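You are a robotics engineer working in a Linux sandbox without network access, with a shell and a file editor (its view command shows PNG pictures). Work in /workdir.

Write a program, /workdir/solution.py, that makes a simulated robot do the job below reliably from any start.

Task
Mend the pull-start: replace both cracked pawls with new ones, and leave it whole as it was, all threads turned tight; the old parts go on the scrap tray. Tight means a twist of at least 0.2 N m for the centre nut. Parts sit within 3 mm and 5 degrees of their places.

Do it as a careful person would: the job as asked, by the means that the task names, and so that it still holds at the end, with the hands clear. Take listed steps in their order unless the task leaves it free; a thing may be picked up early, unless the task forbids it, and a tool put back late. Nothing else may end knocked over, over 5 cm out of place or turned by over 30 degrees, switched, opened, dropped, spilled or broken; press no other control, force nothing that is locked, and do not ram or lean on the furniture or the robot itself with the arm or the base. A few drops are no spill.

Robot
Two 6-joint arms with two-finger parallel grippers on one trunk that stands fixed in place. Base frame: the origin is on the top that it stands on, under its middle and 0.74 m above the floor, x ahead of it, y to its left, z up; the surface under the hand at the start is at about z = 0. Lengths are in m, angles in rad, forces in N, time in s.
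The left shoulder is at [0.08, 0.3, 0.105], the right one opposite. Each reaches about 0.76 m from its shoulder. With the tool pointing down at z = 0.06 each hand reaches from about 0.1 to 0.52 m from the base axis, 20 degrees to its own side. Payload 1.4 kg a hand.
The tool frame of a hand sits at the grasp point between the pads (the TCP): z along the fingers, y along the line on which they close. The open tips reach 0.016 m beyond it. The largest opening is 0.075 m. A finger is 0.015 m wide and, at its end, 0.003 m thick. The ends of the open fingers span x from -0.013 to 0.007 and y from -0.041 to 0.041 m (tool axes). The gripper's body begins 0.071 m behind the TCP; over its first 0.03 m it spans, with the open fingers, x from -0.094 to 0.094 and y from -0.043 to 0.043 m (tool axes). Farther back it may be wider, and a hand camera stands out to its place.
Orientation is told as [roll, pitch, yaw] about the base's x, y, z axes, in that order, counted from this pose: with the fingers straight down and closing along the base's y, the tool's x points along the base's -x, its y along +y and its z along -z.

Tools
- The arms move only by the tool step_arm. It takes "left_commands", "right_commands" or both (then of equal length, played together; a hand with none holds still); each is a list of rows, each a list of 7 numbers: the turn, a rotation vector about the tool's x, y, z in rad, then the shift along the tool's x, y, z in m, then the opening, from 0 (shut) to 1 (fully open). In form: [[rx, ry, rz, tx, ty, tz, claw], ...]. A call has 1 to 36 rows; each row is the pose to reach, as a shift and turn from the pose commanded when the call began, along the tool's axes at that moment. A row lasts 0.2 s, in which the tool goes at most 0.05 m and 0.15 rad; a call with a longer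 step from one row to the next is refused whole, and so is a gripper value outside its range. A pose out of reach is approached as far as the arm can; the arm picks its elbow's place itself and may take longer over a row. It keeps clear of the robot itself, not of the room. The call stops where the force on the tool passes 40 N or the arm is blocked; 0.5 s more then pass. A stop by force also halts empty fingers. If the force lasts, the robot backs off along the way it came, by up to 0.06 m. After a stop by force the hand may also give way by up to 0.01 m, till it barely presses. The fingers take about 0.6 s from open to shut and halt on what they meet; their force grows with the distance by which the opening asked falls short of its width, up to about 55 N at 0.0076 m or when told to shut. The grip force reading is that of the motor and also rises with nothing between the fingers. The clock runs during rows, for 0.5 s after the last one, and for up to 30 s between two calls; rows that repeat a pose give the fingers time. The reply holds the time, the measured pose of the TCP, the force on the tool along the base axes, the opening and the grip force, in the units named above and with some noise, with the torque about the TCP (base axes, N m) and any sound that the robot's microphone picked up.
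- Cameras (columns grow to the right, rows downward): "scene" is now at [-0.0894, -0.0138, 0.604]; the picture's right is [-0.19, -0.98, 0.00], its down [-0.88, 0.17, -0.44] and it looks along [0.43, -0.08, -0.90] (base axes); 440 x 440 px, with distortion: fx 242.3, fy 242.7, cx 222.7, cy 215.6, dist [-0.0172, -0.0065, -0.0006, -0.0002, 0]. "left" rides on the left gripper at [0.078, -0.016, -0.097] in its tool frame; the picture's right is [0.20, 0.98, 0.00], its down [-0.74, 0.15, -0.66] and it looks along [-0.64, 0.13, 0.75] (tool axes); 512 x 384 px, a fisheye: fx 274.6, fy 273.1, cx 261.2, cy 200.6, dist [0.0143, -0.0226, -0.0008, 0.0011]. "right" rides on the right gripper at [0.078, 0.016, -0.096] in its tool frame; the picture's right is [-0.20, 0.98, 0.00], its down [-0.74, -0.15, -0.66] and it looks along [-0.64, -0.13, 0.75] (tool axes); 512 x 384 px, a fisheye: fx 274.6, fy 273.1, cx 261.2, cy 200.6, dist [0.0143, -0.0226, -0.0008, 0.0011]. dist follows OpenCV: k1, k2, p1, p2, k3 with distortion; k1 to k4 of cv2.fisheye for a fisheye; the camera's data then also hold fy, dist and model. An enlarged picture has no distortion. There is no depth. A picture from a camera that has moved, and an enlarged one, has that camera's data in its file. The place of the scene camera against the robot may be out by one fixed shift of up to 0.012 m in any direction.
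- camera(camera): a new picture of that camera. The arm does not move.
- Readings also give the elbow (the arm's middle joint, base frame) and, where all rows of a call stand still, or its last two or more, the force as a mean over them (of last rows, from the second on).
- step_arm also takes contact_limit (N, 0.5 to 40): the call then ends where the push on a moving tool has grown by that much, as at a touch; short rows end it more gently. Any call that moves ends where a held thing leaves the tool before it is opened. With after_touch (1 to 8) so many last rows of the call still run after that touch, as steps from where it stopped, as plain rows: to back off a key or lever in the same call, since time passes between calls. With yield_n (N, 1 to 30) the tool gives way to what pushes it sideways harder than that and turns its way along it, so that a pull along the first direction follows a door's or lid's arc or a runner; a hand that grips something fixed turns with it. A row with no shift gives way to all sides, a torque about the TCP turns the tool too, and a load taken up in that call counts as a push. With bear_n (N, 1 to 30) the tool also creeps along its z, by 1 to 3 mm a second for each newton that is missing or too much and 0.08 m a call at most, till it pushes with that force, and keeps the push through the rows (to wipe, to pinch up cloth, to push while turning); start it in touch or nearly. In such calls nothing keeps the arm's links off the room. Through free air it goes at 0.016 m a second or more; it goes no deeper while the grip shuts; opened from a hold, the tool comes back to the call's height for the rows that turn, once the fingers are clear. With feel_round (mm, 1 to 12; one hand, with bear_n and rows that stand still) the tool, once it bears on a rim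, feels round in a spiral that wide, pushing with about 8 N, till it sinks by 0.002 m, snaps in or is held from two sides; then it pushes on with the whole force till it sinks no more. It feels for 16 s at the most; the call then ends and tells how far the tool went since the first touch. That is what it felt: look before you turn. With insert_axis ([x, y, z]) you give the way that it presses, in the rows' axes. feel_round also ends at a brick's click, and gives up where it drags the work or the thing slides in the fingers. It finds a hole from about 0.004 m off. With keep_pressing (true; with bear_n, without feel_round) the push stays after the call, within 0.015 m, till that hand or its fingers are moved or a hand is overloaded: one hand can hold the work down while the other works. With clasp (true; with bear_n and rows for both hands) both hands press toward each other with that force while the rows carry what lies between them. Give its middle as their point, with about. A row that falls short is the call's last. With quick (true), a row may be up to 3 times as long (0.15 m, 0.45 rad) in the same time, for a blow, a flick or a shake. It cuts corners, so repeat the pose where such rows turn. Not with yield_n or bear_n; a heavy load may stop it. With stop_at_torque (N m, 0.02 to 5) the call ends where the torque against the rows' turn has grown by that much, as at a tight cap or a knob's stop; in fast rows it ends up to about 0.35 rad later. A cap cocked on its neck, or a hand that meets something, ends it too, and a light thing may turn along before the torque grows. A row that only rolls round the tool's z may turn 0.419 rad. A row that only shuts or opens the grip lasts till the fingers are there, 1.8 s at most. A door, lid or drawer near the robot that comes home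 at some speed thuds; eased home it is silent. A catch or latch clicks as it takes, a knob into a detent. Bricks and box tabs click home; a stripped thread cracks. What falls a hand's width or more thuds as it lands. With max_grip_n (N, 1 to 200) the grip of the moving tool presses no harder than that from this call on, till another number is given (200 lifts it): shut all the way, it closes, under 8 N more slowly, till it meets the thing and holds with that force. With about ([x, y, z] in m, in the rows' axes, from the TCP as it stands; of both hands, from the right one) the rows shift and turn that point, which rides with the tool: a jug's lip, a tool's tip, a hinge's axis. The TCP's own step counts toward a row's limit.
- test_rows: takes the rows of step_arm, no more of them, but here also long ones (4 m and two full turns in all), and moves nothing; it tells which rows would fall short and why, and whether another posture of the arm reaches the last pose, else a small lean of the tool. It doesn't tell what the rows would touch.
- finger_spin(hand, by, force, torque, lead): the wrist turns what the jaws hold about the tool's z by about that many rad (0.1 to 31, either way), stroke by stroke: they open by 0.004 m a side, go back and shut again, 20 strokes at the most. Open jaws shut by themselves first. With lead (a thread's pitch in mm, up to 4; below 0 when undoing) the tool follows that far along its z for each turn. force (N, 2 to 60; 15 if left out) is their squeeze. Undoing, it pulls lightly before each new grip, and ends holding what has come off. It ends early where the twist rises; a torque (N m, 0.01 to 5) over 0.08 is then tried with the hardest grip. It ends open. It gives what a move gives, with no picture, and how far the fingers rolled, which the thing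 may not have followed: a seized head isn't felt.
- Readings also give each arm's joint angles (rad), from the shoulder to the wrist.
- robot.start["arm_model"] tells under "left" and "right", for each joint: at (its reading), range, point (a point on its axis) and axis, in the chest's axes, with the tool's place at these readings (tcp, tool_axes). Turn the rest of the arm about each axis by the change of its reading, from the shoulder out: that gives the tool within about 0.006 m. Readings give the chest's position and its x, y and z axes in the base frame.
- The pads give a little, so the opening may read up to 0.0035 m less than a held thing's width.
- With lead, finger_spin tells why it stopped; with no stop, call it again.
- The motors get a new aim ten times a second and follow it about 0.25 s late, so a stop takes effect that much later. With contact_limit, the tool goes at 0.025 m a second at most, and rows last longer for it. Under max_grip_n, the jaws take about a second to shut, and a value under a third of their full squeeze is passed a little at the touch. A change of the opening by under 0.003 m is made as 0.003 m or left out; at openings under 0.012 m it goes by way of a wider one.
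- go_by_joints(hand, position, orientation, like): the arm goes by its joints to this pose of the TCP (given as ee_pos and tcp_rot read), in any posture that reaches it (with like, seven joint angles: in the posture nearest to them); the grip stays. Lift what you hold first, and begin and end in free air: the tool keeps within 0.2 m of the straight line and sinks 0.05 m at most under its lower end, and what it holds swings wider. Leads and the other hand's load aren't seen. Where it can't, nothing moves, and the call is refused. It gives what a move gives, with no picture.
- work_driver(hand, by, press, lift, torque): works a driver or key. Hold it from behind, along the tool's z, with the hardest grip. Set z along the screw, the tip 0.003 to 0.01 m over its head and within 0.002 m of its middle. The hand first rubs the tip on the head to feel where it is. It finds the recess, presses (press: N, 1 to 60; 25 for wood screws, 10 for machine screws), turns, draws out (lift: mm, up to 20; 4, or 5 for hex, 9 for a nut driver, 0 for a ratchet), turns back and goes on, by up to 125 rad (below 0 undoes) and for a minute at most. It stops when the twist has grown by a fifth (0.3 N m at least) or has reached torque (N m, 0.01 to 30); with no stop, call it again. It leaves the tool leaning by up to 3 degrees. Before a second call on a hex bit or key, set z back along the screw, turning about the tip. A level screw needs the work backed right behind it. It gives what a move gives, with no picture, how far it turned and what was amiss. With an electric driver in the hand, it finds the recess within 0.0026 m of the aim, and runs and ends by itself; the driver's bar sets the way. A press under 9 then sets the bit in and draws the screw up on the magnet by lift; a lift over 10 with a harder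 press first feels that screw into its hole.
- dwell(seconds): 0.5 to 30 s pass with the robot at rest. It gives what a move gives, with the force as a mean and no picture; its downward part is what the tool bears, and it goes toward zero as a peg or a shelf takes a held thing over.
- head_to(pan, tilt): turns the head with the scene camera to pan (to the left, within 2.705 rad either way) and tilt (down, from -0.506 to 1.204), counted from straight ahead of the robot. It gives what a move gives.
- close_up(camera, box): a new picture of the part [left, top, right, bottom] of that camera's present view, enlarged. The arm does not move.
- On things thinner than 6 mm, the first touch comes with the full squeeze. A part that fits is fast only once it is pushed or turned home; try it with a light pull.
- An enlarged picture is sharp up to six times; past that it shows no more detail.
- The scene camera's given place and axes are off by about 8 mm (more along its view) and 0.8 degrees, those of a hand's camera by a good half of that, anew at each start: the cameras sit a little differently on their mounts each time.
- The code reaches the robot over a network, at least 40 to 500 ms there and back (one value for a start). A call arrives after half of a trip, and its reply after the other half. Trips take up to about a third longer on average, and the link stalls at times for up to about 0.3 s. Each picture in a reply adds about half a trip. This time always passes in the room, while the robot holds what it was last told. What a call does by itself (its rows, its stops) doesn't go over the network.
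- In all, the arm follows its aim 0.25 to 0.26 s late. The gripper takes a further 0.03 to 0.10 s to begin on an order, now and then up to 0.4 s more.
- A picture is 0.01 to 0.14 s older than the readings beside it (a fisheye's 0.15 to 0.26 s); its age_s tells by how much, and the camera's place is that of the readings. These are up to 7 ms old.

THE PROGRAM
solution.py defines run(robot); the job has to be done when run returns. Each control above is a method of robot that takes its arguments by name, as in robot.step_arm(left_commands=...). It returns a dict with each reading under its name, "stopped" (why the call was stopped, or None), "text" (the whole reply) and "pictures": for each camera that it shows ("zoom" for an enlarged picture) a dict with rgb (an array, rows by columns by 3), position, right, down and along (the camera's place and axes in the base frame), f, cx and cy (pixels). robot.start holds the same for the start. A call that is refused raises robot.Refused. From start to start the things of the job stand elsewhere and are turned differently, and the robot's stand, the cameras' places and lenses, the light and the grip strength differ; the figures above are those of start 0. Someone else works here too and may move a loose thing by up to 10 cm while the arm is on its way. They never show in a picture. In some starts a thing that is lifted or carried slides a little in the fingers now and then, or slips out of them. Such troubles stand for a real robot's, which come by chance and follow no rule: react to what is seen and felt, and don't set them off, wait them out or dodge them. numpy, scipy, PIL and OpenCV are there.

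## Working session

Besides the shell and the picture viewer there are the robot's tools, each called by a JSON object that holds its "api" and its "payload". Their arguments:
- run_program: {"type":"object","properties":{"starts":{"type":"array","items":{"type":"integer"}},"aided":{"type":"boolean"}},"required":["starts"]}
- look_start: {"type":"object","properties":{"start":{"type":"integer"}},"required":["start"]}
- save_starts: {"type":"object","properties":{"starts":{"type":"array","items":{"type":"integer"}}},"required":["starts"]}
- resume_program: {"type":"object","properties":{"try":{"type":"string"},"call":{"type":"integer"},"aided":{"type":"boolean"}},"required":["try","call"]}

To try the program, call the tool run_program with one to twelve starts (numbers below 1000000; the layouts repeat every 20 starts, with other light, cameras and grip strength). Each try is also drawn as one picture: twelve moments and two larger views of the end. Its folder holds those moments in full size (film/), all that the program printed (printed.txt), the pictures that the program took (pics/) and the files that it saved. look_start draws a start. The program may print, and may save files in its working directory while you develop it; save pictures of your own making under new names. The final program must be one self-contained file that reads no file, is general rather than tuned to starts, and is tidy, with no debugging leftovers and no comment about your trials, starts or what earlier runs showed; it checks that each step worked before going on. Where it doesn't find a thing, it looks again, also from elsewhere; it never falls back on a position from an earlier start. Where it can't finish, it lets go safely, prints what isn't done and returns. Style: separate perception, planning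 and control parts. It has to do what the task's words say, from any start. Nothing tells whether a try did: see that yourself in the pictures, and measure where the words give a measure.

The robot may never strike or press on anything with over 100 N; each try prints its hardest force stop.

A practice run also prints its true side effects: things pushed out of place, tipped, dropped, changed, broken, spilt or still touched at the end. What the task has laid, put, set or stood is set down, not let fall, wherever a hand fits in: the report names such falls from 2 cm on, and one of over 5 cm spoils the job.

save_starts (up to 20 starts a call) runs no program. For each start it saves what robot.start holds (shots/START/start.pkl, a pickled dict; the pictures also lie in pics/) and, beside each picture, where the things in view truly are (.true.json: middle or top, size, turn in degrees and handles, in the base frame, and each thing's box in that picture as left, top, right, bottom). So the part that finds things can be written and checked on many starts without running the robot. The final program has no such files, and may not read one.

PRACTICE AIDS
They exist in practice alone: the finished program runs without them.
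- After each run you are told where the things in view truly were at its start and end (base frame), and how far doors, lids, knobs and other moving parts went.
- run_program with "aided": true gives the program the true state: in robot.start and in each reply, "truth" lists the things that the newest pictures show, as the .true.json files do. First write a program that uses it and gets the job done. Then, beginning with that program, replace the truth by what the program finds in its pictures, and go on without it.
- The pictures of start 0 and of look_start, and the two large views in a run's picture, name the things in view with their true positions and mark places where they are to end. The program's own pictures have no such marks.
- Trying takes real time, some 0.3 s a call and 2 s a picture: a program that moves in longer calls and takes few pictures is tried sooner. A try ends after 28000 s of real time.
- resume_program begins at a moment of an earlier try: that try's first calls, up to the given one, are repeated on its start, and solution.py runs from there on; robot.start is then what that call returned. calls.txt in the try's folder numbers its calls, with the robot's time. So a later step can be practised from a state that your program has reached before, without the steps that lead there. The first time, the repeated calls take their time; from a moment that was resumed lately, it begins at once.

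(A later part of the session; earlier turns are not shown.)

{"api": "run_program", "payload": {"starts": [100,103,106,108,110,111,113,114,118,119,104,112], "aided": true}}

```text
start 100: the program ran to its end; ended at 762 s after 442 calls; force stops 0; side effects: none; picture: runs/015_start100/film.png
truly, at the start (base frame, m): white pawl middle [0.255, -0.03, 0.017], turned 138.0 degrees; white pawl middle [0.175, -0.058, 0.017], turned -99.0 degrees; pawl retainer middle [0.265, 0.1, 0.059], turned -90.0 degrees; friction washer middle [0.265, 0.1, 0.068], turned -90.0 degrees; centre nut middle [0.265, 0.1, 0.079], turned -90.0 degrees; cracked pawl middle [0.236, 0.086, 0.047], turned -105.0 degrees; cracked pawl middle [0.294, 0.114, 0.047], turned 75.0 degrees; scrap tray middle [0.405, -0.101, 0.024], turned -102.0 degrees; blue t-shirt middle [0.326, -0.417, 0.05], its own corners (two of the hem, then the upper outer ends) [[0.369, -0.318, 0.006], [0.35, -0.35, 0.005], [0.286, -0.32, 0.034], [0.301, -0.32, 0.008]], the middle of its top edge [0.305, -0.475, 0.082], 12% lying open; washing basket middle [0.32, -0.42, 0.045], turned 0.0 degrees; pull-start job board middle [0.3, 0.1, 0.005], turned -90.0 degrees; pull-start middle [0.291, 0.1, 0.046], turned -90.0 degrees; pull-start leaflet middle [0.576, 0.096, 0.133], turned -89.0 degrees
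truly, at the end (base frame, m): white pawl middle [0.236, 0.092, 0.047], turned -112.0 degrees; white pawl middle [0.297, 0.112, 0.047], turned 67.0 degrees; pawl retainer middle [0.267, 0.101, 0.059], turned -96.0 degrees; friction washer middle [0.266, 0.101, 0.068], turned -97.0 degrees; centre nut middle [0.266, 0.101, 0.079], turned -57.0 degrees; cracked pawl middle [0.409, -0.075, 0.021], turned -147.0 degrees; cracked pawl middle [0.4, -0.121, 0.021], turned 33.0 degrees; scrap tray middle [0.405, -0.101, 0.024], turned -102.0 degrees; blue t-shirt middle [0.326, -0.417, 0.05], its own corners (two of the hem, then the upper outer ends) [[0.369, -0.318, 0.006], [0.35, -0.35, 0.005], [0.286, -0.32, 0.034], [0.301, -0.32, 0.008]], the middle of its top edge [0.305, -0.475, 0.082], 12% lying open; washing basket middle [0.32, -0.42, 0.045], turned 0.0 degrees; pull-start middle [0.292, 0.098, 0.046], turned -97.0 degrees; pull-start job board middle [0.3, 0.1, 0.005], turned -90.0 degrees; pull-start leaflet middle [0.576, 0.096, 0.133], turned -89.0 degrees
Both pawls are replaced and the nut is tight.

start 103: the program ran to its end; ended at 923 s after 531 calls; force stops 0; side effects: none; picture: runs/015_start103/film.png
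truly, at the start (base frame, m): white pawl middle [0.308, -0.179, 0.017], turned -21.0 degrees; white pawl middle [0.211, -0.153, 0.017], turned 78.0 degrees; pawl retainer middle [0.315, 0.05, 0.059], turned -90.0 degrees; centre nut middle [0.315, 0.05, 0.079], turned -90.0 degrees; cracked pawl middle [0.286, 0.036, 0.047], turned -105.0 degrees; cracked pawl middle [0.344, 0.064, 0.047], turned 75.0 degrees; scrap tray middle [0.411, -0.147, 0.024], turned 95.0 degrees; blue t-shirt middle [0.376, -0.467, 0.05], its own corners (two of the hem, then the upper outer ends) [[0.419, -0.368, 0.006], [0.4, -0.4, 0.005], [0.336, -0.37, 0.034], [0.351, -0.37, 0.008]], the middle of its top edge [0.355, -0.525, 0.082], 12% lying open; washing basket middle [0.37, -0.47, 0.045], turned 0.0 degrees; pull-start middle [0.341, 0.05, 0.046], turned -90.0 degrees; pull-start job board middle [0.35, 0.05, 0.005], turned -90.0 degrees; pull-start leaflet middle [0.638, 0.019, 0.133], turned -90.0 degrees
truly, at the end (base frame, m): white pawl middle [0.35, 0.058, 0.047], turned 66.0 degrees; white pawl middle [0.289, 0.04, 0.047], turned -114.0 degrees; pawl retainer middle [0.319, 0.049, 0.059], turned -65.0 degrees; friction washer middle [0.319, 0.049, 0.068], turned -91.0 degrees; centre nut middle [0.319, 0.049, 0.079], turned -52.0 degrees; cracked pawl middle [0.412, -0.171, 0.021], turned -175.0 degrees; cracked pawl middle [0.408, -0.122, 0.021], turned 95.0 degrees; scrap tray middle [0.411, -0.147, 0.024], turned 95.0 degrees; blue t-shirt middle [0.376, -0.467, 0.05], its own corners (two of the hem, then the upper outer ends) [[0.419, -0.368, 0.006], [0.4, -0.4, 0.005], [0.336, -0.37, 0.034], [0.351, -0.37, 0.008]], the middle of its top edge [0.355, -0.525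, 0.082], 12% lying open; washing basket middle [0.37, -0.47, 0.045], turned 0.0 degrees; pull-start middle [0.345, 0.045, 0.046], turned -99.0 degrees; pull-start job board middle [0.35, 0.05, 0.005], turned -90.0 degrees; pull-start leaflet middle [0.638, 0.019, 0.133], turned -90.0 degrees
The retainer slipped out of the left hand.
Both pawls are replaced and the nut is tight.

start 106: the program ran to its end; ended at 667 s after 417 calls; force stops 0; side effects: none; picture: runs/015_start106/film.png
truly, at the start (base frame, m): white pawl middle [0.149, -0.035, 0.017], turned 131.0 degrees; white pawl middle [0.305, -0.105, 0.017], turned 125.0 degrees; pawl retainer middle [0.265, 0.1, 0.059], turned -90.0 degrees; friction washer middle [0.265, 0.1, 0.068], turned -90.0 degrees; centre nut middle [0.265, 0.1, 0.079], turned -90.0 degrees; cracked pawl middle [0.236, 0.086, 0.047], turned -105.0 degrees; cracked pawl middle [0.294, 0.114, 0.047], turned 75.0 degrees; scrap tray middle [0.394, -0.098, 0.024], turned -80.0 degrees; blue t-shirt middle [0.326, -0.417, 0.05], its own corners (two of the hem, then the upper outer ends) [[0.369, -0.318, 0.006], [0.35, -0.35, 0.005], [0.286, -0.32, 0.034], [0.301, -0.32, 0.008]], the middle of its top edge [0.305, -0.475, 0.082], 12% lying open; washing basket middle [0.32, -0.42, 0.045], turned 0.0 degrees; pull-start job board middle [0.3, 0.1, 0.005], turned -90.0 degrees; pull-start middle [0.291, 0.1, 0.046], turned -90.0 degrees; pull-start leaflet middle [0.573, 0.065, 0.133], turned -89.0 degrees
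truly, at the end (base frame, m): white pawl middle [0.303, 0.107, 0.047], turned 65.0 degrees; white pawl middle [0.241, 0.09, 0.047], turned -114.0 degrees; pawl retainer middle [0.272, 0.099, 0.059], turned -100.0 degrees; friction washer middle [0.272, 0.099, 0.068], turned -99.0 degrees; centre nut middle [0.272, 0.099, 0.079], turned -55.0 degrees; cracked pawl middle [0.396, -0.118, 0.021], turned -171.0 degrees; cracked pawl middle [0.39, -0.069, 0.021], turned -36.0 degrees; scrap tray middle [0.394, -0.094, 0.024], turned -81.0 degrees; blue t-shirt middle [0.326, -0.417, 0.05], its own corners (two of the hem, then the upper outer ends) [[0.369, -0.318, 0.006], [0.35, -0.35, 0.005], [0.286, -0.32, 0.034], [0.301, -0.32, 0.008]], the middle of its top edge [0.305, -0.475, 0.082], 12% lying open; washing basket middle [0.32, -0.42, 0.045], turned 0.0 degrees; pull-start middle [0.298, 0.095, 0.046], turned -100.0 degrees; pull-start job board middle [0.3, 0.1, 0.005], turned -90.0 degrees; pull-start leaflet middle [0.573, 0.065, 0.133], turned -89.0 degrees
Both pawls are replaced and the nut is tight.

start 108: the program ran to its end; ended at 650 s after 394 calls; force stops 0; side effects: none; picture: runs/015_start108/film.png
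truly, at the start (base frame, m): white pawl middle [0.148, -0.127, 0.017], turned -46.0 degrees; white pawl middle [0.238, -0.058, 0.017], turned 12.0 degrees; pawl retainer middle [0.265, 0.1, 0.059], turned -90.0 degrees; centre nut middle [0.265, 0.1, 0.079], turned -90.0 degrees; cracked pawl middle [0.236, 0.086, 0.047], turned -105.0 degrees; cracked pawl middle [0.294, 0.114, 0.047], turned 75.0 degrees; scrap tray middle [0.363, -0.094, 0.024], turned 142.0 degrees; blue t-shirt middle [0.326, -0.417, 0.05], its own corners (two of the hem, then the upper outer ends) [[0.369, -0.318, 0.006], [0.35, -0.35, 0.005], [0.286, -0.32, 0.034], [0.301, -0.32, 0.008]], the middle of its top edge [0.305, -0.475, 0.082], 12% lying open; washing basket middle [0.32, -0.42, 0.045], turned 0.0 degrees; pull-start job board middle [0.3, 0.1, 0.005], turned -90.0 degrees; pull-start middle [0.291, 0.1, 0.046], turned -90.0 degrees; pull-start leaflet middle [0.577, 0.066, 0.133], turned -90.0 degrees
truly, at the end (base frame, m): white pawl middle [0.241, 0.09, 0.047], turned -113.0 degrees; white pawl middle [0.302, 0.109, 0.047], turned 66.0 degrees; pawl retainer middle [0.272, 0.099, 0.059], turned -98.0 degrees; friction washer middle [0.271, 0.099, 0.068], turned -37.0 degrees; centre nut middle [0.272, 0.099, 0.079], turned -52.0 degrees; cracked pawl middle [0.343, -0.08, 0.021], turned -38.0 degrees; cracked pawl middle [0.383, -0.109, 0.021], turned 142.0 degrees; scrap tray middle [0.363, -0.094, 0.024], turned 142.0 degrees; blue t-shirt middle [0.326, -0.417, 0.05], its own corners (two of the hem, then the upper outer ends) [[0.369, -0.318, 0.006], [0.35, -0.35, 0.005], [0.286, -0.32, 0.034], [0.301, -0.32, 0.008]], the middle of its top edge [0.305, -0.475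, 0.082], 12% lying open; washing basket middle [0.32, -0.42, 0.045], turned 0.0 degrees; pull-start middle [0.297, 0.095, 0.046], turned -99.0 degrees; pull-start job board middle [0.3, 0.1, 0.005], turned -90.0 degrees; pull-start leaflet middle [0.577, 0.066, 0.133], turned -90.0 degrees
Both pawls are replaced and the nut is tight.

start 110: the program ran to its end; ended at 658 s after 405 calls; force stops 0; side effects: none; picture: runs/015_start110/film.png
truly, at the start (base frame, m): white pawl middle [0.219, -0.137, 0.017], turned -40.0 degrees; white pawl middle [0.274, -0.063, 0.017], turned -105.0 degrees; pawl retainer middle [0.265, 0.1, 0.059], turned -90.0 degrees; friction washer middle [0.265, 0.1, 0.068], turned -90.0 degrees; centre nut middle [0.265, 0.1, 0.079], turned -90.0 degrees; cracked pawl middle [0.236, 0.086, 0.047], turned -105.0 degrees; cracked pawl middle [0.294, 0.114, 0.047], turned 75.0 degrees; scrap tray middle [0.366, -0.099, 0.024], turned 103.0 degrees; blue t-shirt middle [0.326, -0.417, 0.05], its own corners (two of the hem, then the upper outer ends) [[0.369, -0.318, 0.006], [0.35, -0.35, 0.005], [0.286, -0.32, 0.034], [0.301, -0.32, 0.008]], the middle of its top edge [0.305, -0.475, 0.082], 12% lying open; washing basket middle [0.32, -0.42, 0.045], turned 0.0 degrees; pull-start job board middle [0.3, 0.1, 0.005], turned -90.0 degrees; pull-start middle [0.291, 0.1, 0.046], turned -90.0 degrees; pull-start leaflet middle [0.577, 0.037, 0.133], turned -91.0 degrees
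truly, at the end (base frame, m): white pawl middle [0.301, 0.108, 0.047], turned 66.0 degrees; white pawl middle [0.24, 0.089, 0.047], turned -113.0 degrees; pawl retainer middle [0.271, 0.099, 0.059], turned -90.0 degrees; friction washer middle [0.271, 0.098, 0.068], turned -98.0 degrees; centre nut middle [0.271, 0.099, 0.079], turned 174.0 degrees; cracked pawl middle [0.372, -0.123, 0.021], turned -167.0 degrees; cracked pawl middle [0.359, -0.075, 0.021], turned 148.0 degrees; scrap tray middle [0.366, -0.099, 0.024], turned 103.0 degrees; blue t-shirt middle [0.326, -0.417, 0.05], its own corners (two of the hem, then the upper outer ends) [[0.369, -0.318, 0.006], [0.35, -0.35, 0.005], [0.286, -0.32, 0.034], [0.301, -0.32, 0.008]], the middle of its top edge [0.305, -0.475, 0.082], 12% lying open; washing basket middle [0.32, -0.42, 0.045], turned 0.0 degrees; pull-start middle [0.296, 0.095, 0.046], turned -98.0 degrees; pull-start job board middle [0.3, 0.1, 0.005], turned -90.0 degrees; pull-start leaflet middle [0.577, 0.037, 0.133], turned -91.0 degrees
Both pawls are replaced and the nut is tight.

start 111: the program ran to its end; ended at 666 s after 403 calls; force stops 0; side effects: none; picture: runs/015_start111/film.png
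truly, at the start (base frame, m): white pawl middle [0.151, -0.099, 0.017], turned -76.0 degrees; white pawl middle [0.235, -0.103, 0.017], turned -39.0 degrees; pawl retainer middle [0.265, 0.1, 0.059], turned -90.0 degrees; centre nut middle [0.265, 0.1, 0.079], turned -90.0 degrees; cracked pawl middle [0.236, 0.086, 0.047], turned -105.0 degrees; cracked pawl middle [0.294, 0.114, 0.047], turned 75.0 degrees; scrap tray middle [0.411, -0.118, 0.024], turned -106.0 degrees; blue t-shirt middle [0.326, -0.417, 0.05], its own corners (two of the hem, then the upper outer ends) [[0.369, -0.318, 0.006], [0.35, -0.35, 0.005], [0.286, -0.32, 0.034], [0.301, -0.32, 0.008]], the middle of its top edge [0.305, -0.475, 0.082], 12% lying open; washing basket middle [0.32, -0.42, 0.045], turned 0.0 degrees; pull-start job board middle [0.3, 0.1, 0.005], turned -90.0 degrees; pull-start middle [0.291, 0.1, 0.046], turned -90.0 degrees; pull-start leaflet middle [0.58, 0.1, 0.133], turned -90.0 degrees
truly, at the end (base frame, m): white pawl middle [0.242, 0.091, 0.047], turned -115.0 degrees; white pawl middle [0.304, 0.108, 0.047], turned 64.0 degrees; pawl retainer middle [0.273, 0.099, 0.059], turned -100.0 degrees; friction washer middle [0.273, 0.099, 0.068], turned -98.0 degrees; centre nut middle [0.273, 0.099, 0.079], turned -60.0 degrees; cracked pawl middle [0.418, -0.092, 0.021], turned -151.0 degrees; cracked pawl middle [0.404, -0.144, 0.021], turned 29.0 degrees; scrap tray middle [0.411, -0.118, 0.024], turned -106.0 degrees; blue t-shirt middle [0.326, -0.417, 0.05], its own corners (two of the hem, then the upper outer ends) [[0.369, -0.318, 0.006], [0.35, -0.35, 0.005], [0.286, -0.32, 0.034], [0.301, -0.32, 0.008]], the middle of its top edge [0.305, -0.475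, 0.082], 12% lying open; washing basket middle [0.32, -0.42, 0.045], turned 0.0 degrees; pull-start middle [0.298, 0.095, 0.046], turned -100.0 degrees; pull-start job board middle [0.3, 0.1, 0.005], turned -90.0 degrees; pull-start leaflet middle [0.58, 0.1, 0.133], turned -90.0 degrees
Both pawls are replaced and the nut is tight.

start 113: the program ran to its end; ended at 635 s after 413 calls; force stops 0; side effects: none; picture: runs/015_start113/film.png
truly, at the start (base frame, m): white pawl middle [0.171, -0.062, 0.017], turned -46.0 degrees; white pawl middle [0.25, -0.099, 0.017], turned -43.0 degrees; pawl retainer middle [0.265, 0.1, 0.059], turned -90.0 degrees; centre nut middle [0.265, 0.1, 0.079], turned -90.0 degrees; cracked pawl middle [0.236, 0.086, 0.047], turned -105.0 degrees; cracked pawl middle [0.294, 0.114, 0.047], turned 75.0 degrees; scrap tray middle [0.375, -0.105, 0.024], turned -90.0 degrees; blue t-shirt middle [0.326, -0.417, 0.05], its own corners (two of the hem, then the upper outer ends) [[0.369, -0.318, 0.006], [0.35, -0.35, 0.005], [0.286, -0.32, 0.034], [0.301, -0.32, 0.008]], the middle of its top edge [0.305, -0.475, 0.082], 12% lying open; washing basket middle [0.32, -0.42, 0.045], turned 0.0 degrees; pull-start job board middle [0.3, 0.1, 0.005], turned -90.0 degrees; pull-start middle [0.291, 0.1, 0.046], turned -90.0 degrees; pull-start leaflet middle [0.582, 0.059, 0.133], turned -92.0 degrees
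truly, at the end (base frame, m): white pawl middle [0.239, 0.091, 0.047], turned -113.0 degrees; white pawl middle [0.3, 0.111, 0.047], turned 67.0 degrees; pawl retainer middle [0.269, 0.1, 0.059], turned -97.0 degrees; friction washer middle [0.269, 0.1, 0.068], turned -97.0 degrees; centre nut middle [0.269, 0.101, 0.079], turned -179.0 degrees; cracked pawl middle [0.373, -0.079, 0.021], turned -135.0 degrees; cracked pawl middle [0.374, -0.13, 0.021], turned 135.0 degrees; scrap tray middle [0.375, -0.105, 0.024], turned -90.0 degrees; blue t-shirt middle [0.326, -0.417, 0.05], its own corners (two of the hem, then the upper outer ends) [[0.369, -0.318, 0.006], [0.35, -0.35, 0.005], [0.286, -0.32, 0.034], [0.301, -0.32, 0.008]], the middle of its top edge [0.305, -0.475, 0.082], 12% lying open; washing basket middle [0.32, -0.42, 0.045], turned 0.0 degrees; pull-start middle [0.295, 0.097, 0.046], turned -97.0 degrees; pull-start job board middle [0.3, 0.1, 0.005], turned -90.0 degrees; pull-start leaflet middle [0.582, 0.059, 0.133], turned -92.0 degrees
The nut slipped out of the left hand.
Both pawls are replaced and the nut is tight.

start 114: the program ran to its end; ended at 604 s after 396 calls; force stops 0; side effects: none; picture: runs/015_start114/film.png
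truly, at the start (base frame, m): white pawl middle [0.284, -0.026, 0.017], turned 8.0 degrees; white pawl middle [0.184, -0.116, 0.017], turned -73.0 degrees; pawl retainer middle [0.265, 0.1, 0.059], turned -90.0 degrees; centre nut middle [0.265, 0.1, 0.079], turned -90.0 degrees; cracked pawl middle [0.236, 0.086, 0.047], turned -105.0 degrees; cracked pawl middle [0.294, 0.114, 0.047], turned 75.0 degrees; scrap tray middle [0.375, -0.105, 0.024], turned -90.0 degrees; blue t-shirt middle [0.326, -0.417, 0.05], its own corners (two of the hem, then the upper outer ends) [[0.369, -0.318, 0.006], [0.35, -0.35, 0.005], [0.286, -0.32, 0.034], [0.301, -0.32, 0.008]], the middle of its top edge [0.305, -0.475, 0.082], 12% lying open; washing basket middle [0.32, -0.42, 0.045], turned 0.0 degrees; pull-start leaflet middle [0.573, 0.116, 0.133], turned -92.0 degrees; pull-start job board middle [0.3, 0.1, 0.005], turned -90.0 degrees; pull-start middle [0.291, 0.1, 0.046], turned -90.0 degrees
truly, at the end (base frame, m): white pawl middle [0.235, 0.092, 0.047], turned -111.0 degrees; white pawl middle [0.295, 0.113, 0.047], turned 69.0 degrees; pawl retainer middle [0.265, 0.102, 0.059], turned -96.0 degrees; friction washer middle [0.266, 0.102, 0.068], turned -96.0 degrees; centre nut middle [0.265, 0.102, 0.079], turned -56.0 degrees; cracked pawl middle [0.374, -0.08, 0.021], turned -135.0 degrees; cracked pawl middle [0.373, -0.13, 0.021], turned 134.0 degrees; scrap tray middle [0.375, -0.105, 0.024], turned -90.0 degrees; blue t-shirt middle [0.326, -0.417, 0.05], its own corners (two of the hem, then the upper outer ends) [[0.369, -0.318, 0.006], [0.35, -0.35, 0.005], [0.286, -0.32, 0.034], [0.301, -0.32, 0.008]], the middle of its top edge [0.305, -0.475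, 0.082], 12% lying open; washing basket middle [0.32, -0.42, 0.045], turned 0.0 degrees; pull-start middle [0.291, 0.1, 0.046], turned -96.0 degrees; pull-start job board middle [0.3, 0.1, 0.005], turned -90.0 degrees; pull-start leaflet middle [0.573, 0.116, 0.133], turned -92.0 degrees
Both pawls are replaced and the nut is tight.

start 118: the program ran to its end; ended at 666 s after 379 calls; force stops 0; side effects: none; picture: runs/015_start118/film.png
truly, at the start (base frame, m): white pawl middle [0.178, -0.033, 0.017], turned 178.0 degrees; white pawl middle [0.169, 0.004, 0.017], turned -160.0 degrees; pawl retainer middle [0.265, 0.15, 0.059], turned -90.0 degrees; friction washer middle [0.265, 0.15, 0.068], turned -90.0 degrees; centre nut middle [0.265, 0.15, 0.079], turned -90.0 degrees; cracked pawl middle [0.236, 0.136, 0.047], turned -105.0 degrees; cracked pawl middle [0.294, 0.164, 0.047], turned 75.0 degrees; scrap tray middle [0.335, -0.066, 0.024], turned -111.0 degrees; blue t-shirt middle [0.326, -0.367, 0.05], its own corners (two of the hem, then the upper outer ends) [[0.369, -0.268, 0.006], [0.35, -0.3, 0.005], [0.286, -0.27, 0.035], [0.301, -0.27, 0.008]], the middle of its top edge [0.304, -0.426, 0.082], 12% lying open; washing basket middle [0.32, -0.37, 0.045], turned 0.0 degrees; pull-start job board middle [0.3, 0.15, 0.005], turned -90.0 degrees; pull-start middle [0.291, 0.15, 0.046], turned -90.0 degrees; pull-start leaflet middle [0.58, 0.15, 0.133], turned -90.0 degrees
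truly, at the end (base frame, m): white pawl middle [0.239, 0.14, 0.047], turned -116.0 degrees; white pawl middle [0.3, 0.157, 0.047], turned 64.0 degrees; pawl retainer middle [0.269, 0.148, 0.059], turned -100.0 degrees; friction washer middle [0.27, 0.148, 0.068], turned -41.0 degrees; centre nut middle [0.269, 0.148, 0.079], turned -64.0 degrees; cracked pawl middle [0.342, -0.043, 0.021], turned -67.0 degrees; cracked pawl middle [0.326, -0.09, 0.021], turned -67.0 degrees; scrap tray middle [0.335, -0.066, 0.024], turned -111.0 degrees; blue t-shirt middle [0.326, -0.367, 0.05], its own corners (two of the hem, then the upper outer ends) [[0.369, -0.268, 0.006], [0.35, -0.3, 0.005], [0.287, -0.27, 0.034], [0.301, -0.27, 0.008]], the middle of its top edge [0.305, -0.426, 0.082], 12% lying open; washing basket middle [0.32, -0.37, 0.045], turned 0.0 degrees; pull-start middle [0.295, 0.144, 0.046], turned -100.0 degrees; pull-start job board middle [0.3, 0.15, 0.005], turned -90.0 degrees; pull-start leaflet middle [0.58, 0.15, 0.133], turned -90.0 degrees
Both pawls are replaced and the nut is tight.

start 119: the program ran to its end; ended at 953 s after 513 calls; force stops 0; side effects: none; picture: runs/015_start119/film.png
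truly, at the start (base frame, m): white pawl middle [0.165, -0.058, 0.017], turned -32.0 degrees; white pawl middle [0.218, -0.029, 0.017], turned -43.0 degrees; pawl retainer middle [0.265, 0.1, 0.059], turned -90.0 degrees; centre nut middle [0.265, 0.1, 0.079], turned -90.0 degrees; cracked pawl middle [0.236, 0.086, 0.047], turned -105.0 degrees; cracked pawl middle [0.294, 0.114, 0.047], turned 75.0 degrees; scrap tray middle [0.375, -0.105, 0.024], turned -90.0 degrees; blue t-shirt middle [0.326, -0.417, 0.05], its own corners (two of the hem, then the upper outer ends) [[0.369, -0.318, 0.006], [0.35, -0.35, 0.005], [0.286, -0.32, 0.034], [0.301, -0.32, 0.008]], the middle of its top edge [0.305, -0.475, 0.082], 12% lying open; washing basket middle [0.32, -0.42, 0.045], turned 0.0 degrees; pull-start job board middle [0.3, 0.1, 0.005], turned -90.0 degrees; pull-start leaflet middle [0.578, 0.125, 0.133], turned -91.0 degrees; pull-start middle [0.291, 0.1, 0.046], turned -90.0 degrees
truly, at the end (base frame, m): white pawl middle [0.303, 0.113, 0.047], turned 62.0 degrees; white pawl middle [0.242, 0.098, 0.047], turned -116.0 degrees; pawl retainer middle [0.273, 0.106, 0.059], turned -102.0 degrees; friction washer middle [0.272, 0.106, 0.068], turned -99.0 degrees; centre nut middle [0.272, 0.106, 0.079], turned -30.0 degrees; cracked pawl middle [0.37, -0.08, 0.021], turned -46.0 degrees; cracked pawl middle [0.372, -0.132, 0.021], turned 134.0 degrees; scrap tray middle [0.375, -0.105, 0.024], turned -90.0 degrees; blue t-shirt middle [0.326, -0.417, 0.05], its own corners (two of the hem, then the upper outer ends) [[0.369, -0.318, 0.006], [0.35, -0.35, 0.005], [0.286, -0.32, 0.034], [0.301, -0.32, 0.008]], the middle of its top edge [0.305, -0.475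, 0.082], 12% lying open; washing basket middle [0.32, -0.42, 0.045], turned 0.0 degrees; pull-start middle [0.298, 0.101, 0.046], turned -102.0 degrees; pull-start job board middle [0.3, 0.1, 0.005], turned -90.0 degrees; pull-start leaflet middle [0.578, 0.125, 0.133], turned -91.0 degrees
The nut slipped out of the left hand.
The nut slipped out of the left hand.
Both pawls are replaced and the nut is tight.

start 104: the program ran to its end; ended at 617 s after 399 calls; force stops 0; side effects: none; picture: runs/015_start104/film.png
truly, at the start (base frame, m): white pawl middle [0.184, -0.156, 0.012], turned -42.0 degrees; white pawl middle [0.25, -0.149, 0.017], turned 24.0 degrees; pawl retainer middle [0.315, 0.05, 0.059], turned -90.0 degrees; centre nut middle [0.315, 0.05, 0.079], turned -90.0 degrees; cracked pawl middle [0.286, 0.036, 0.047], turned -105.0 degrees; cracked pawl middle [0.344, 0.064, 0.047], turned 75.0 degrees; scrap tray middle [0.425, -0.155, 0.024], turned -90.0 degrees; blue t-shirt middle [0.376, -0.467, 0.05], its own corners (two of the hem, then the upper outer ends) [[0.419, -0.368, 0.006], [0.4, -0.4, 0.005], [0.336, -0.37, 0.034], [0.351, -0.37, 0.008]], the middle of its top edge [0.355, -0.525, 0.082], 12% lying open; washing basket middle [0.37, -0.47, 0.045], turned 0.0 degrees; pull-start middle [0.341, 0.05, 0.046], turned -90.0 degrees; pull-start job board middle [0.35, 0.05, 0.005], turned -90.0 degrees; pull-start leaflet middle [0.628, 0.088, 0.133], turned -92.0 degrees
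truly, at the end (base frame, m): white pawl middle [0.289, 0.039, 0.047], turned -110.0 degrees; white pawl middle [0.349, 0.062, 0.047], turned 70.0 degrees; pawl retainer middle [0.319, 0.051, 0.059], turned -103.0 degrees; friction washer middle [0.319, 0.051, 0.068], turned -94.0 degrees; centre nut middle [0.319, 0.051, 0.079], turned -50.0 degrees; cracked pawl middle [0.425, -0.179, 0.021], turned -180.0 degrees; cracked pawl middle [0.426, -0.129, 0.021], turned 45.0 degrees; scrap tray middle [0.425, -0.155, 0.024], turned -90.0 degrees; blue t-shirt middle [0.376, -0.467, 0.05], its own corners (two of the hem, then the upper outer ends) [[0.419, -0.368, 0.006], [0.4, -0.4, 0.005], [0.336, -0.37, 0.034], [0.351, -0.37, 0.008]], the middle of its top edge [0.355, -0.525, 0.082], 12% lying open; washing basket middle [0.37, -0.47, 0.045], turned 0.0 degrees; pull-start middle [0.345, 0.048, 0.046], turned -95.0 degrees; pull-start job board middle [0.35, 0.05, 0.005], turned -90.0 degrees; pull-start leaflet middle [0.628, 0.088, 0.133], turned -92.0 degrees
Both pawls are replaced and the nut is tight.

start 112: the program ran to its end; ended at 703 s after 461 calls; force stops 0; side effects: none; picture: runs/015_start112/film.png
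truly, at the start (base frame, m): white pawl middle [0.221, -0.083, 0.017], turned 48.0 degrees; white pawl middle [0.325, -0.046, 0.017], turned 97.0 degrees; pawl retainer middle [0.315, 0.15, 0.059], turned -90.0 degrees; friction washer middle [0.315, 0.15, 0.068], turned -90.0 degrees; centre nut middle [0.315, 0.15, 0.079], turned -90.0 degrees; cracked pawl middle [0.286, 0.136, 0.047], turned -105.0 degrees; cracked pawl middle [0.344, 0.164, 0.047], turned 75.0 degrees; scrap tray middle [0.425, -0.055, 0.024], turned -90.0 degrees; blue t-shirt middle [0.376, -0.367, 0.049], its own corners (two of the hem, then the upper outer ends) [[0.419, -0.268, 0.006], [0.4, -0.3, 0.005], [0.336, -0.27, 0.035], [0.351, -0.27, 0.008]], the middle of its top edge [0.354, -0.426, 0.082], 12% lying open; washing basket middle [0.37, -0.37, 0.045], turned 0.0 degrees; pull-start middle [0.341, 0.15, 0.046], turned -90.0 degrees; pull-start job board middle [0.35, 0.15, 0.005], turned -90.0 degrees; pull-start leaflet middle [0.633, 0.134, 0.133], turned -92.0 degrees
truly, at the end (base frame, m): white pawl middle [0.35, 0.162, 0.047], turned 65.0 degrees; white pawl middle [0.288, 0.143, 0.047], turned -114.0 degrees; pawl retainer middle [0.319, 0.153, 0.059], turned -97.0 degrees; friction washer middle [0.319, 0.152, 0.068], turned -100.0 degrees; centre nut middle [0.319, 0.153, 0.079], turned 156.0 degrees; cracked pawl middle [0.424, -0.029, 0.021], turned -134.0 degrees; cracked pawl middle [0.425, -0.078, 0.021], turned -45.0 degrees; scrap tray middle [0.425, -0.055, 0.024], turned -90.0 degrees; blue t-shirt middle [0.376, -0.367, 0.05], its own corners (two of the hem, then the upper outer ends) [[0.419, -0.268, 0.006], [0.4, -0.3, 0.005], [0.337, -0.27, 0.034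], [0.351, -0.27, 0.008]], the middle of its top edge [0.354, -0.426, 0.082], 12% lying open; washing basket middle [0.37, -0.37, 0.045], turned 0.0 degrees; pull-start middle [0.344, 0.148, 0.046], turned -99.0 degrees; pull-start job board middle [0.35, 0.15, 0.005], turned -90.0 degrees; pull-start leaflet middle [0.633, 0.134, 0.133], turned -92.0 degrees
Both pawls are replaced and the nut is tight.
```

```bash
cd /workdir; cat dev/tight.py | head -30; python3 dev/tight.py 015 | cut -c1-220; grep -c "LOST\|HIND" runs/015*/notes.txt | tr '\n' ' ' | sed 's/runs.015_start//g; s/.notes.txt//g'
```

```text
import sys,re,glob
for d in sorted(glob.glob(f'/workdir/runs/{sys.argv[1]}_start*')):
    L=open(d+'/notes.txt').read()
    if '== STEP 13' not in L: continue
    a=L.split('== STEP 12')[1].split('== STEP 13'); s1=L.split('== STEP 1 ')[1].split('== STEP 2 ')[0]
    hs=[float(re.search(r'([\d.]+) *\] ',l).group(1)) for l in a[0].split('\n') if 'nut at' in l]
    h0=[float(re.search(r'([\d.]+) *\] ',l).group(1)) for l in s1.split('\n') if 'nut at' in l]
    drift=[l.split('housing')[1] for l in s1.split('\n') if 'nut at' in l][-1]
    out=[]
    for l in a[1].split('\n'):
        if l.startswith('roll'): out.append(l.split('M [')[1].split(']')[0].split()[2][:4].replace('0.','.')+('' if 'True' in l else '!'))
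        elif 'nut at' in l: out.append('|')
        elif l.startswith(('lug','askew','HIND','LOST')): out.append('<'+l[:16]+'>')
    print(d.split('_start')[1],'drift',drift,'seat',h0[1],'down',hs[-3:],' '.join(out))
100 drift  [ 0.32  0.09 -0.39] seat 71.59 down [73.49, 72.63, 71.87] <lug 20.6 0.72 [-> | | .05 .07 .05 .03 | .06 .09 .07 .07 | .08 .03 .03 .03 | .09 .14 .23 .25 .3 .3 | .3 .33 .4 .52 <askew -7.3>
103 drift  [ 0.3   0.91 -1.16] seat 71.58 down [73.36, 72.54, 72.0] <lug 20.7 0.68 [-> | | .07 .06 .02 .07 | .06 .04 .06 .08 | .06 .04 .06 .04 | .04 .1 .03 .05 | -.0 .16 .28 .31 .37 .39 | .29 .33 .47 <askew -9.1>
104 drift  [0.25 0.5  1.06] seat 71.6 down [73.66, 72.74, 71.93] <lug 20.6 0.65 [ > | | .05 .08 .12 .04 | .08 .06 .06 .07 | .09 .13 .14 .22 | .27 .29 .36 .43 <askew -4.8>
106 drift  [ 0.42  0.79 -1.11] seat 72.05 down [73.03, 72.08, 71.96] <lug 20.5 0.73 [-> | | .04 .05 .08 .06 | .06 .1 .18 .3 | .32 .34 .42 .45 <askew -9.7>
108 drift  [0.35 0.61 0.7 ] seat 71.63 down [73.61, 72.54, 71.98] <lug 20.7 0.72 [-> | | .06 .1 .06 .07 | .11 .04 .03 .06 | .09 .07 .1 .09 | .08 .15 .23 .29 .33 .37 | .28 .34 .45 <askew -9.3>
110 drift  [0.14 0.36 0.05] seat 71.53 down [73.34, 72.68, 71.93] <lug 20.8 0.74 [-> | | .06 .07 .05 .06 | .06 .03 .02 .03 | -.0 .08 .03 .04 | .06 .07 .05 .09 | .18 .27 .32 .34 .37 .48 <askew -8.3>
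111 drift  [ 0.2  -0.27  1.36] seat 71.7 down [72.96, 72.15, 71.98] <lug 20.5 0.72 [-> | | .1 .06 .07 .07 | .06 .13 .22 .3 .29 .32 | .27 .34 .41 .4 .49 <askew -10.3>
112 drift  [ 0.15 -1.58  3.15] seat 71.53 down [72.4, 72.34, 72.04] <lug 20.9 1.01 [ > | | .05 .04 .06 .03 | .06 .06 .09 .07 | .04 .03 .04 .06 | .06 .05 .09 .08 | .2 .27 .35 .38 .37 .42 <askew -9.3>
113 drift  [ 0.35 -0.47  1.42] seat 71.84 down [73.57, 72.68, 71.9] <lug 20.4 0.71 [-> | | .12 .04 .04 .05 | .04 .02 .08 .09 | .09 .06 .11 .17 | .21 .25 .32 .36 .35 .47 <askew -7.5>
114 drift  [0.22 0.05 1.41] seat 71.79 down [73.48, 72.8, 71.76] <lug 20.6 0.73 [-> | | .04 .06 .08 .1 | .03 .04 .05 .08 | .08 .18 .14 .28 | .23 .3 .42 .46 <askew -6.1>
118 drift  [ 0.26 -0.48  1.31] seat 71.71 down [73.5, 72.91, 71.82] <lug 20.7 0.92 [-> | | .05 .06 .08 .12 | .09 .07 .04 .02 | .07 .1 .14 .27 | .19 .39 .4 .47 <askew -10.4>
119 drift  [ 8.4  -1.11  3.7 ] seat 71.84 down [73.62, 72.71, 71.92] <HINDERED the fin> <lug 21.1 0.76 [-> | | .07 .07 .06 .05 | .08 .08 .03 .09 | .05 .07 .13 .26 | .28 .28 .36 .4 .43 <askew -12.0>
100:0 103:3 104:0 106:1 108:1 110:0 111:0 112:0 113:1 114:0 118:1 119:3 
```

```bash
cd /workdir; for s in 113 119 103; do echo "=== $s"; grep -v "^survey\|   home\|   spin\|^rim\|snapshot" runs/015_start$s/notes.txt | grep -B5 -A4 "LOST" | cut -c1-210; done
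```

```text
=== 113
leg nut left 0.23 True [ -3.93  -9.48 -44.88] [  0.01 264.38 102.    79.5 ]
locate nut [-0.02 -0.13  0.    1.11  0.15  0.1 ] 0.94
   floor 0.0 [-0.  0.  0. -0.  0. -0.]
grip nut 26.1 [ 0.24  0.12 -0.05 -0.42  0.6  -0.08]
TEXT 271 stopped in row 6 (left hand): the held thing left the tool; the commanded pose is now the measured one []
LOST nut
scan scene nut fit_resting [  0.04  -0.04  -0.12 329.73 267.26  10.91] 0.98
leg nut left 0.22 True [  0. -10.   0.] [  0.01 264.38 102.    79.5 ]
locate nut [ 0.03 -0.06 -0.   -0.39  0.8   0.31] 0.98
   floor -0.2 [ 0.01 -0.   -0.   -0.   -0.01  0.04]
=== 119
   nut at [-0.11  0.28  0.62  0.43 78.95] 78.96 0.94 housing [ 8.4  -1.11  3.7 ]
roll -115 115 True at 116 F [2.4 0.5 7.9] M [ 0.07 -0.08 -0.07] 26.9 None
   pull 4.0 [-0.3  0.  -2.2]
== STEP 2 set the nut aside call 93 t 144.6 16:22:42
TEXT 94 stopped in row 5 (left hand): the held thing left the tool; the commanded pose is now the measured one []
LOST nut
scan scene nut fit_resting [ -0.04  -0.02   0.12 317.   150.92  41.01] 0.38
      merits 60 117
   tumbled nut 0.84 22 [315.68 148.78  50.98]
      merits 68 132
--
locate nut [21.47  0.73  0.14  0.67  2.95 -0.2 ] 0.82
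leg nut left 0.22 True [ -7.85  -7.85 -89.75] [ 60.   346.59 268.65  11.  ]
locate nut [ 0.01 -0.02  0.   -0.12  0.06  0.2 ] 0.83
grip nut 26.9 [-0.22 -0.07 -0.19  0.76 -0.3   0.23]
TEXT 127 stopped in row 7 (left hand): the held thing left the tool; the commanded pose is now the measured one []
LOST nut
scan scene nut fit_resting [ -0.01   0.05   0.12 320.1  174.44  33.95] 0.41
      merits 72 76
   tumbled nut 0.64 0 [341.31 186.27  11.3 ]
      merits 67 78
=== 103
leg retainer left 0.23 True [ -3.93  -9.48 -44.88] [  0.18 307.1   53.62  53.  ]
locate retainer [-0.03 -0.09  0.   -0.28  0.1   0.32] 0.94
   floor 0.2 [-0.   -0.    0.   -0.02  0.01 -0.07]
grip retainer 22.6 [-0.01 -0.    0.14  0.91 -0.15 -0.1 ]
TEXT 257 stopped in row 8 (left hand): the held thing left the tool; the commanded pose is now the measured one []
LOST retainer
      merits 55 113
   tumbled retainer 0.74 16 [382.86 243.84  23.74]
      merits 63 101
   tumbled retainer 0.85 83 [389.29 247.19  15.33]
--
locate retainer [14.69 -1.29 -0.17  2.58  6.8  -5.97] 0.0
      merits 21 57
   tumbled retainer 0.55 57 [384.34 245.89  11.01]
      merits 24 39
   tumbled retainer 0.43 44 [384.76 245.51  25.17]
LOST retainer
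      merits 63 112
   tumbled retainer 0.75 16 [381.12 242.7   25.81]
      merits 53 108
   tumbled retainer 0.88 83 [389.11 247.1   15.51]
--
locate retainer [ 74.42 -39.92 -33.16  32.94  18.16  13.94] 0.0
      merits 27 54
   tumbled retainer 0.6 14 [389.19 247.07  10.23]
      merits 23 49
   tumbled retainer 0.54 25 [380.06 248.37  34.29]
LOST retainer
      merits 54 111
   tumbled retainer 0.74 16 [381.81 243.08  24.95]
      merits 57 102
   tumbled retainer 0.86 83 [389.08 247.01  15.77]
```

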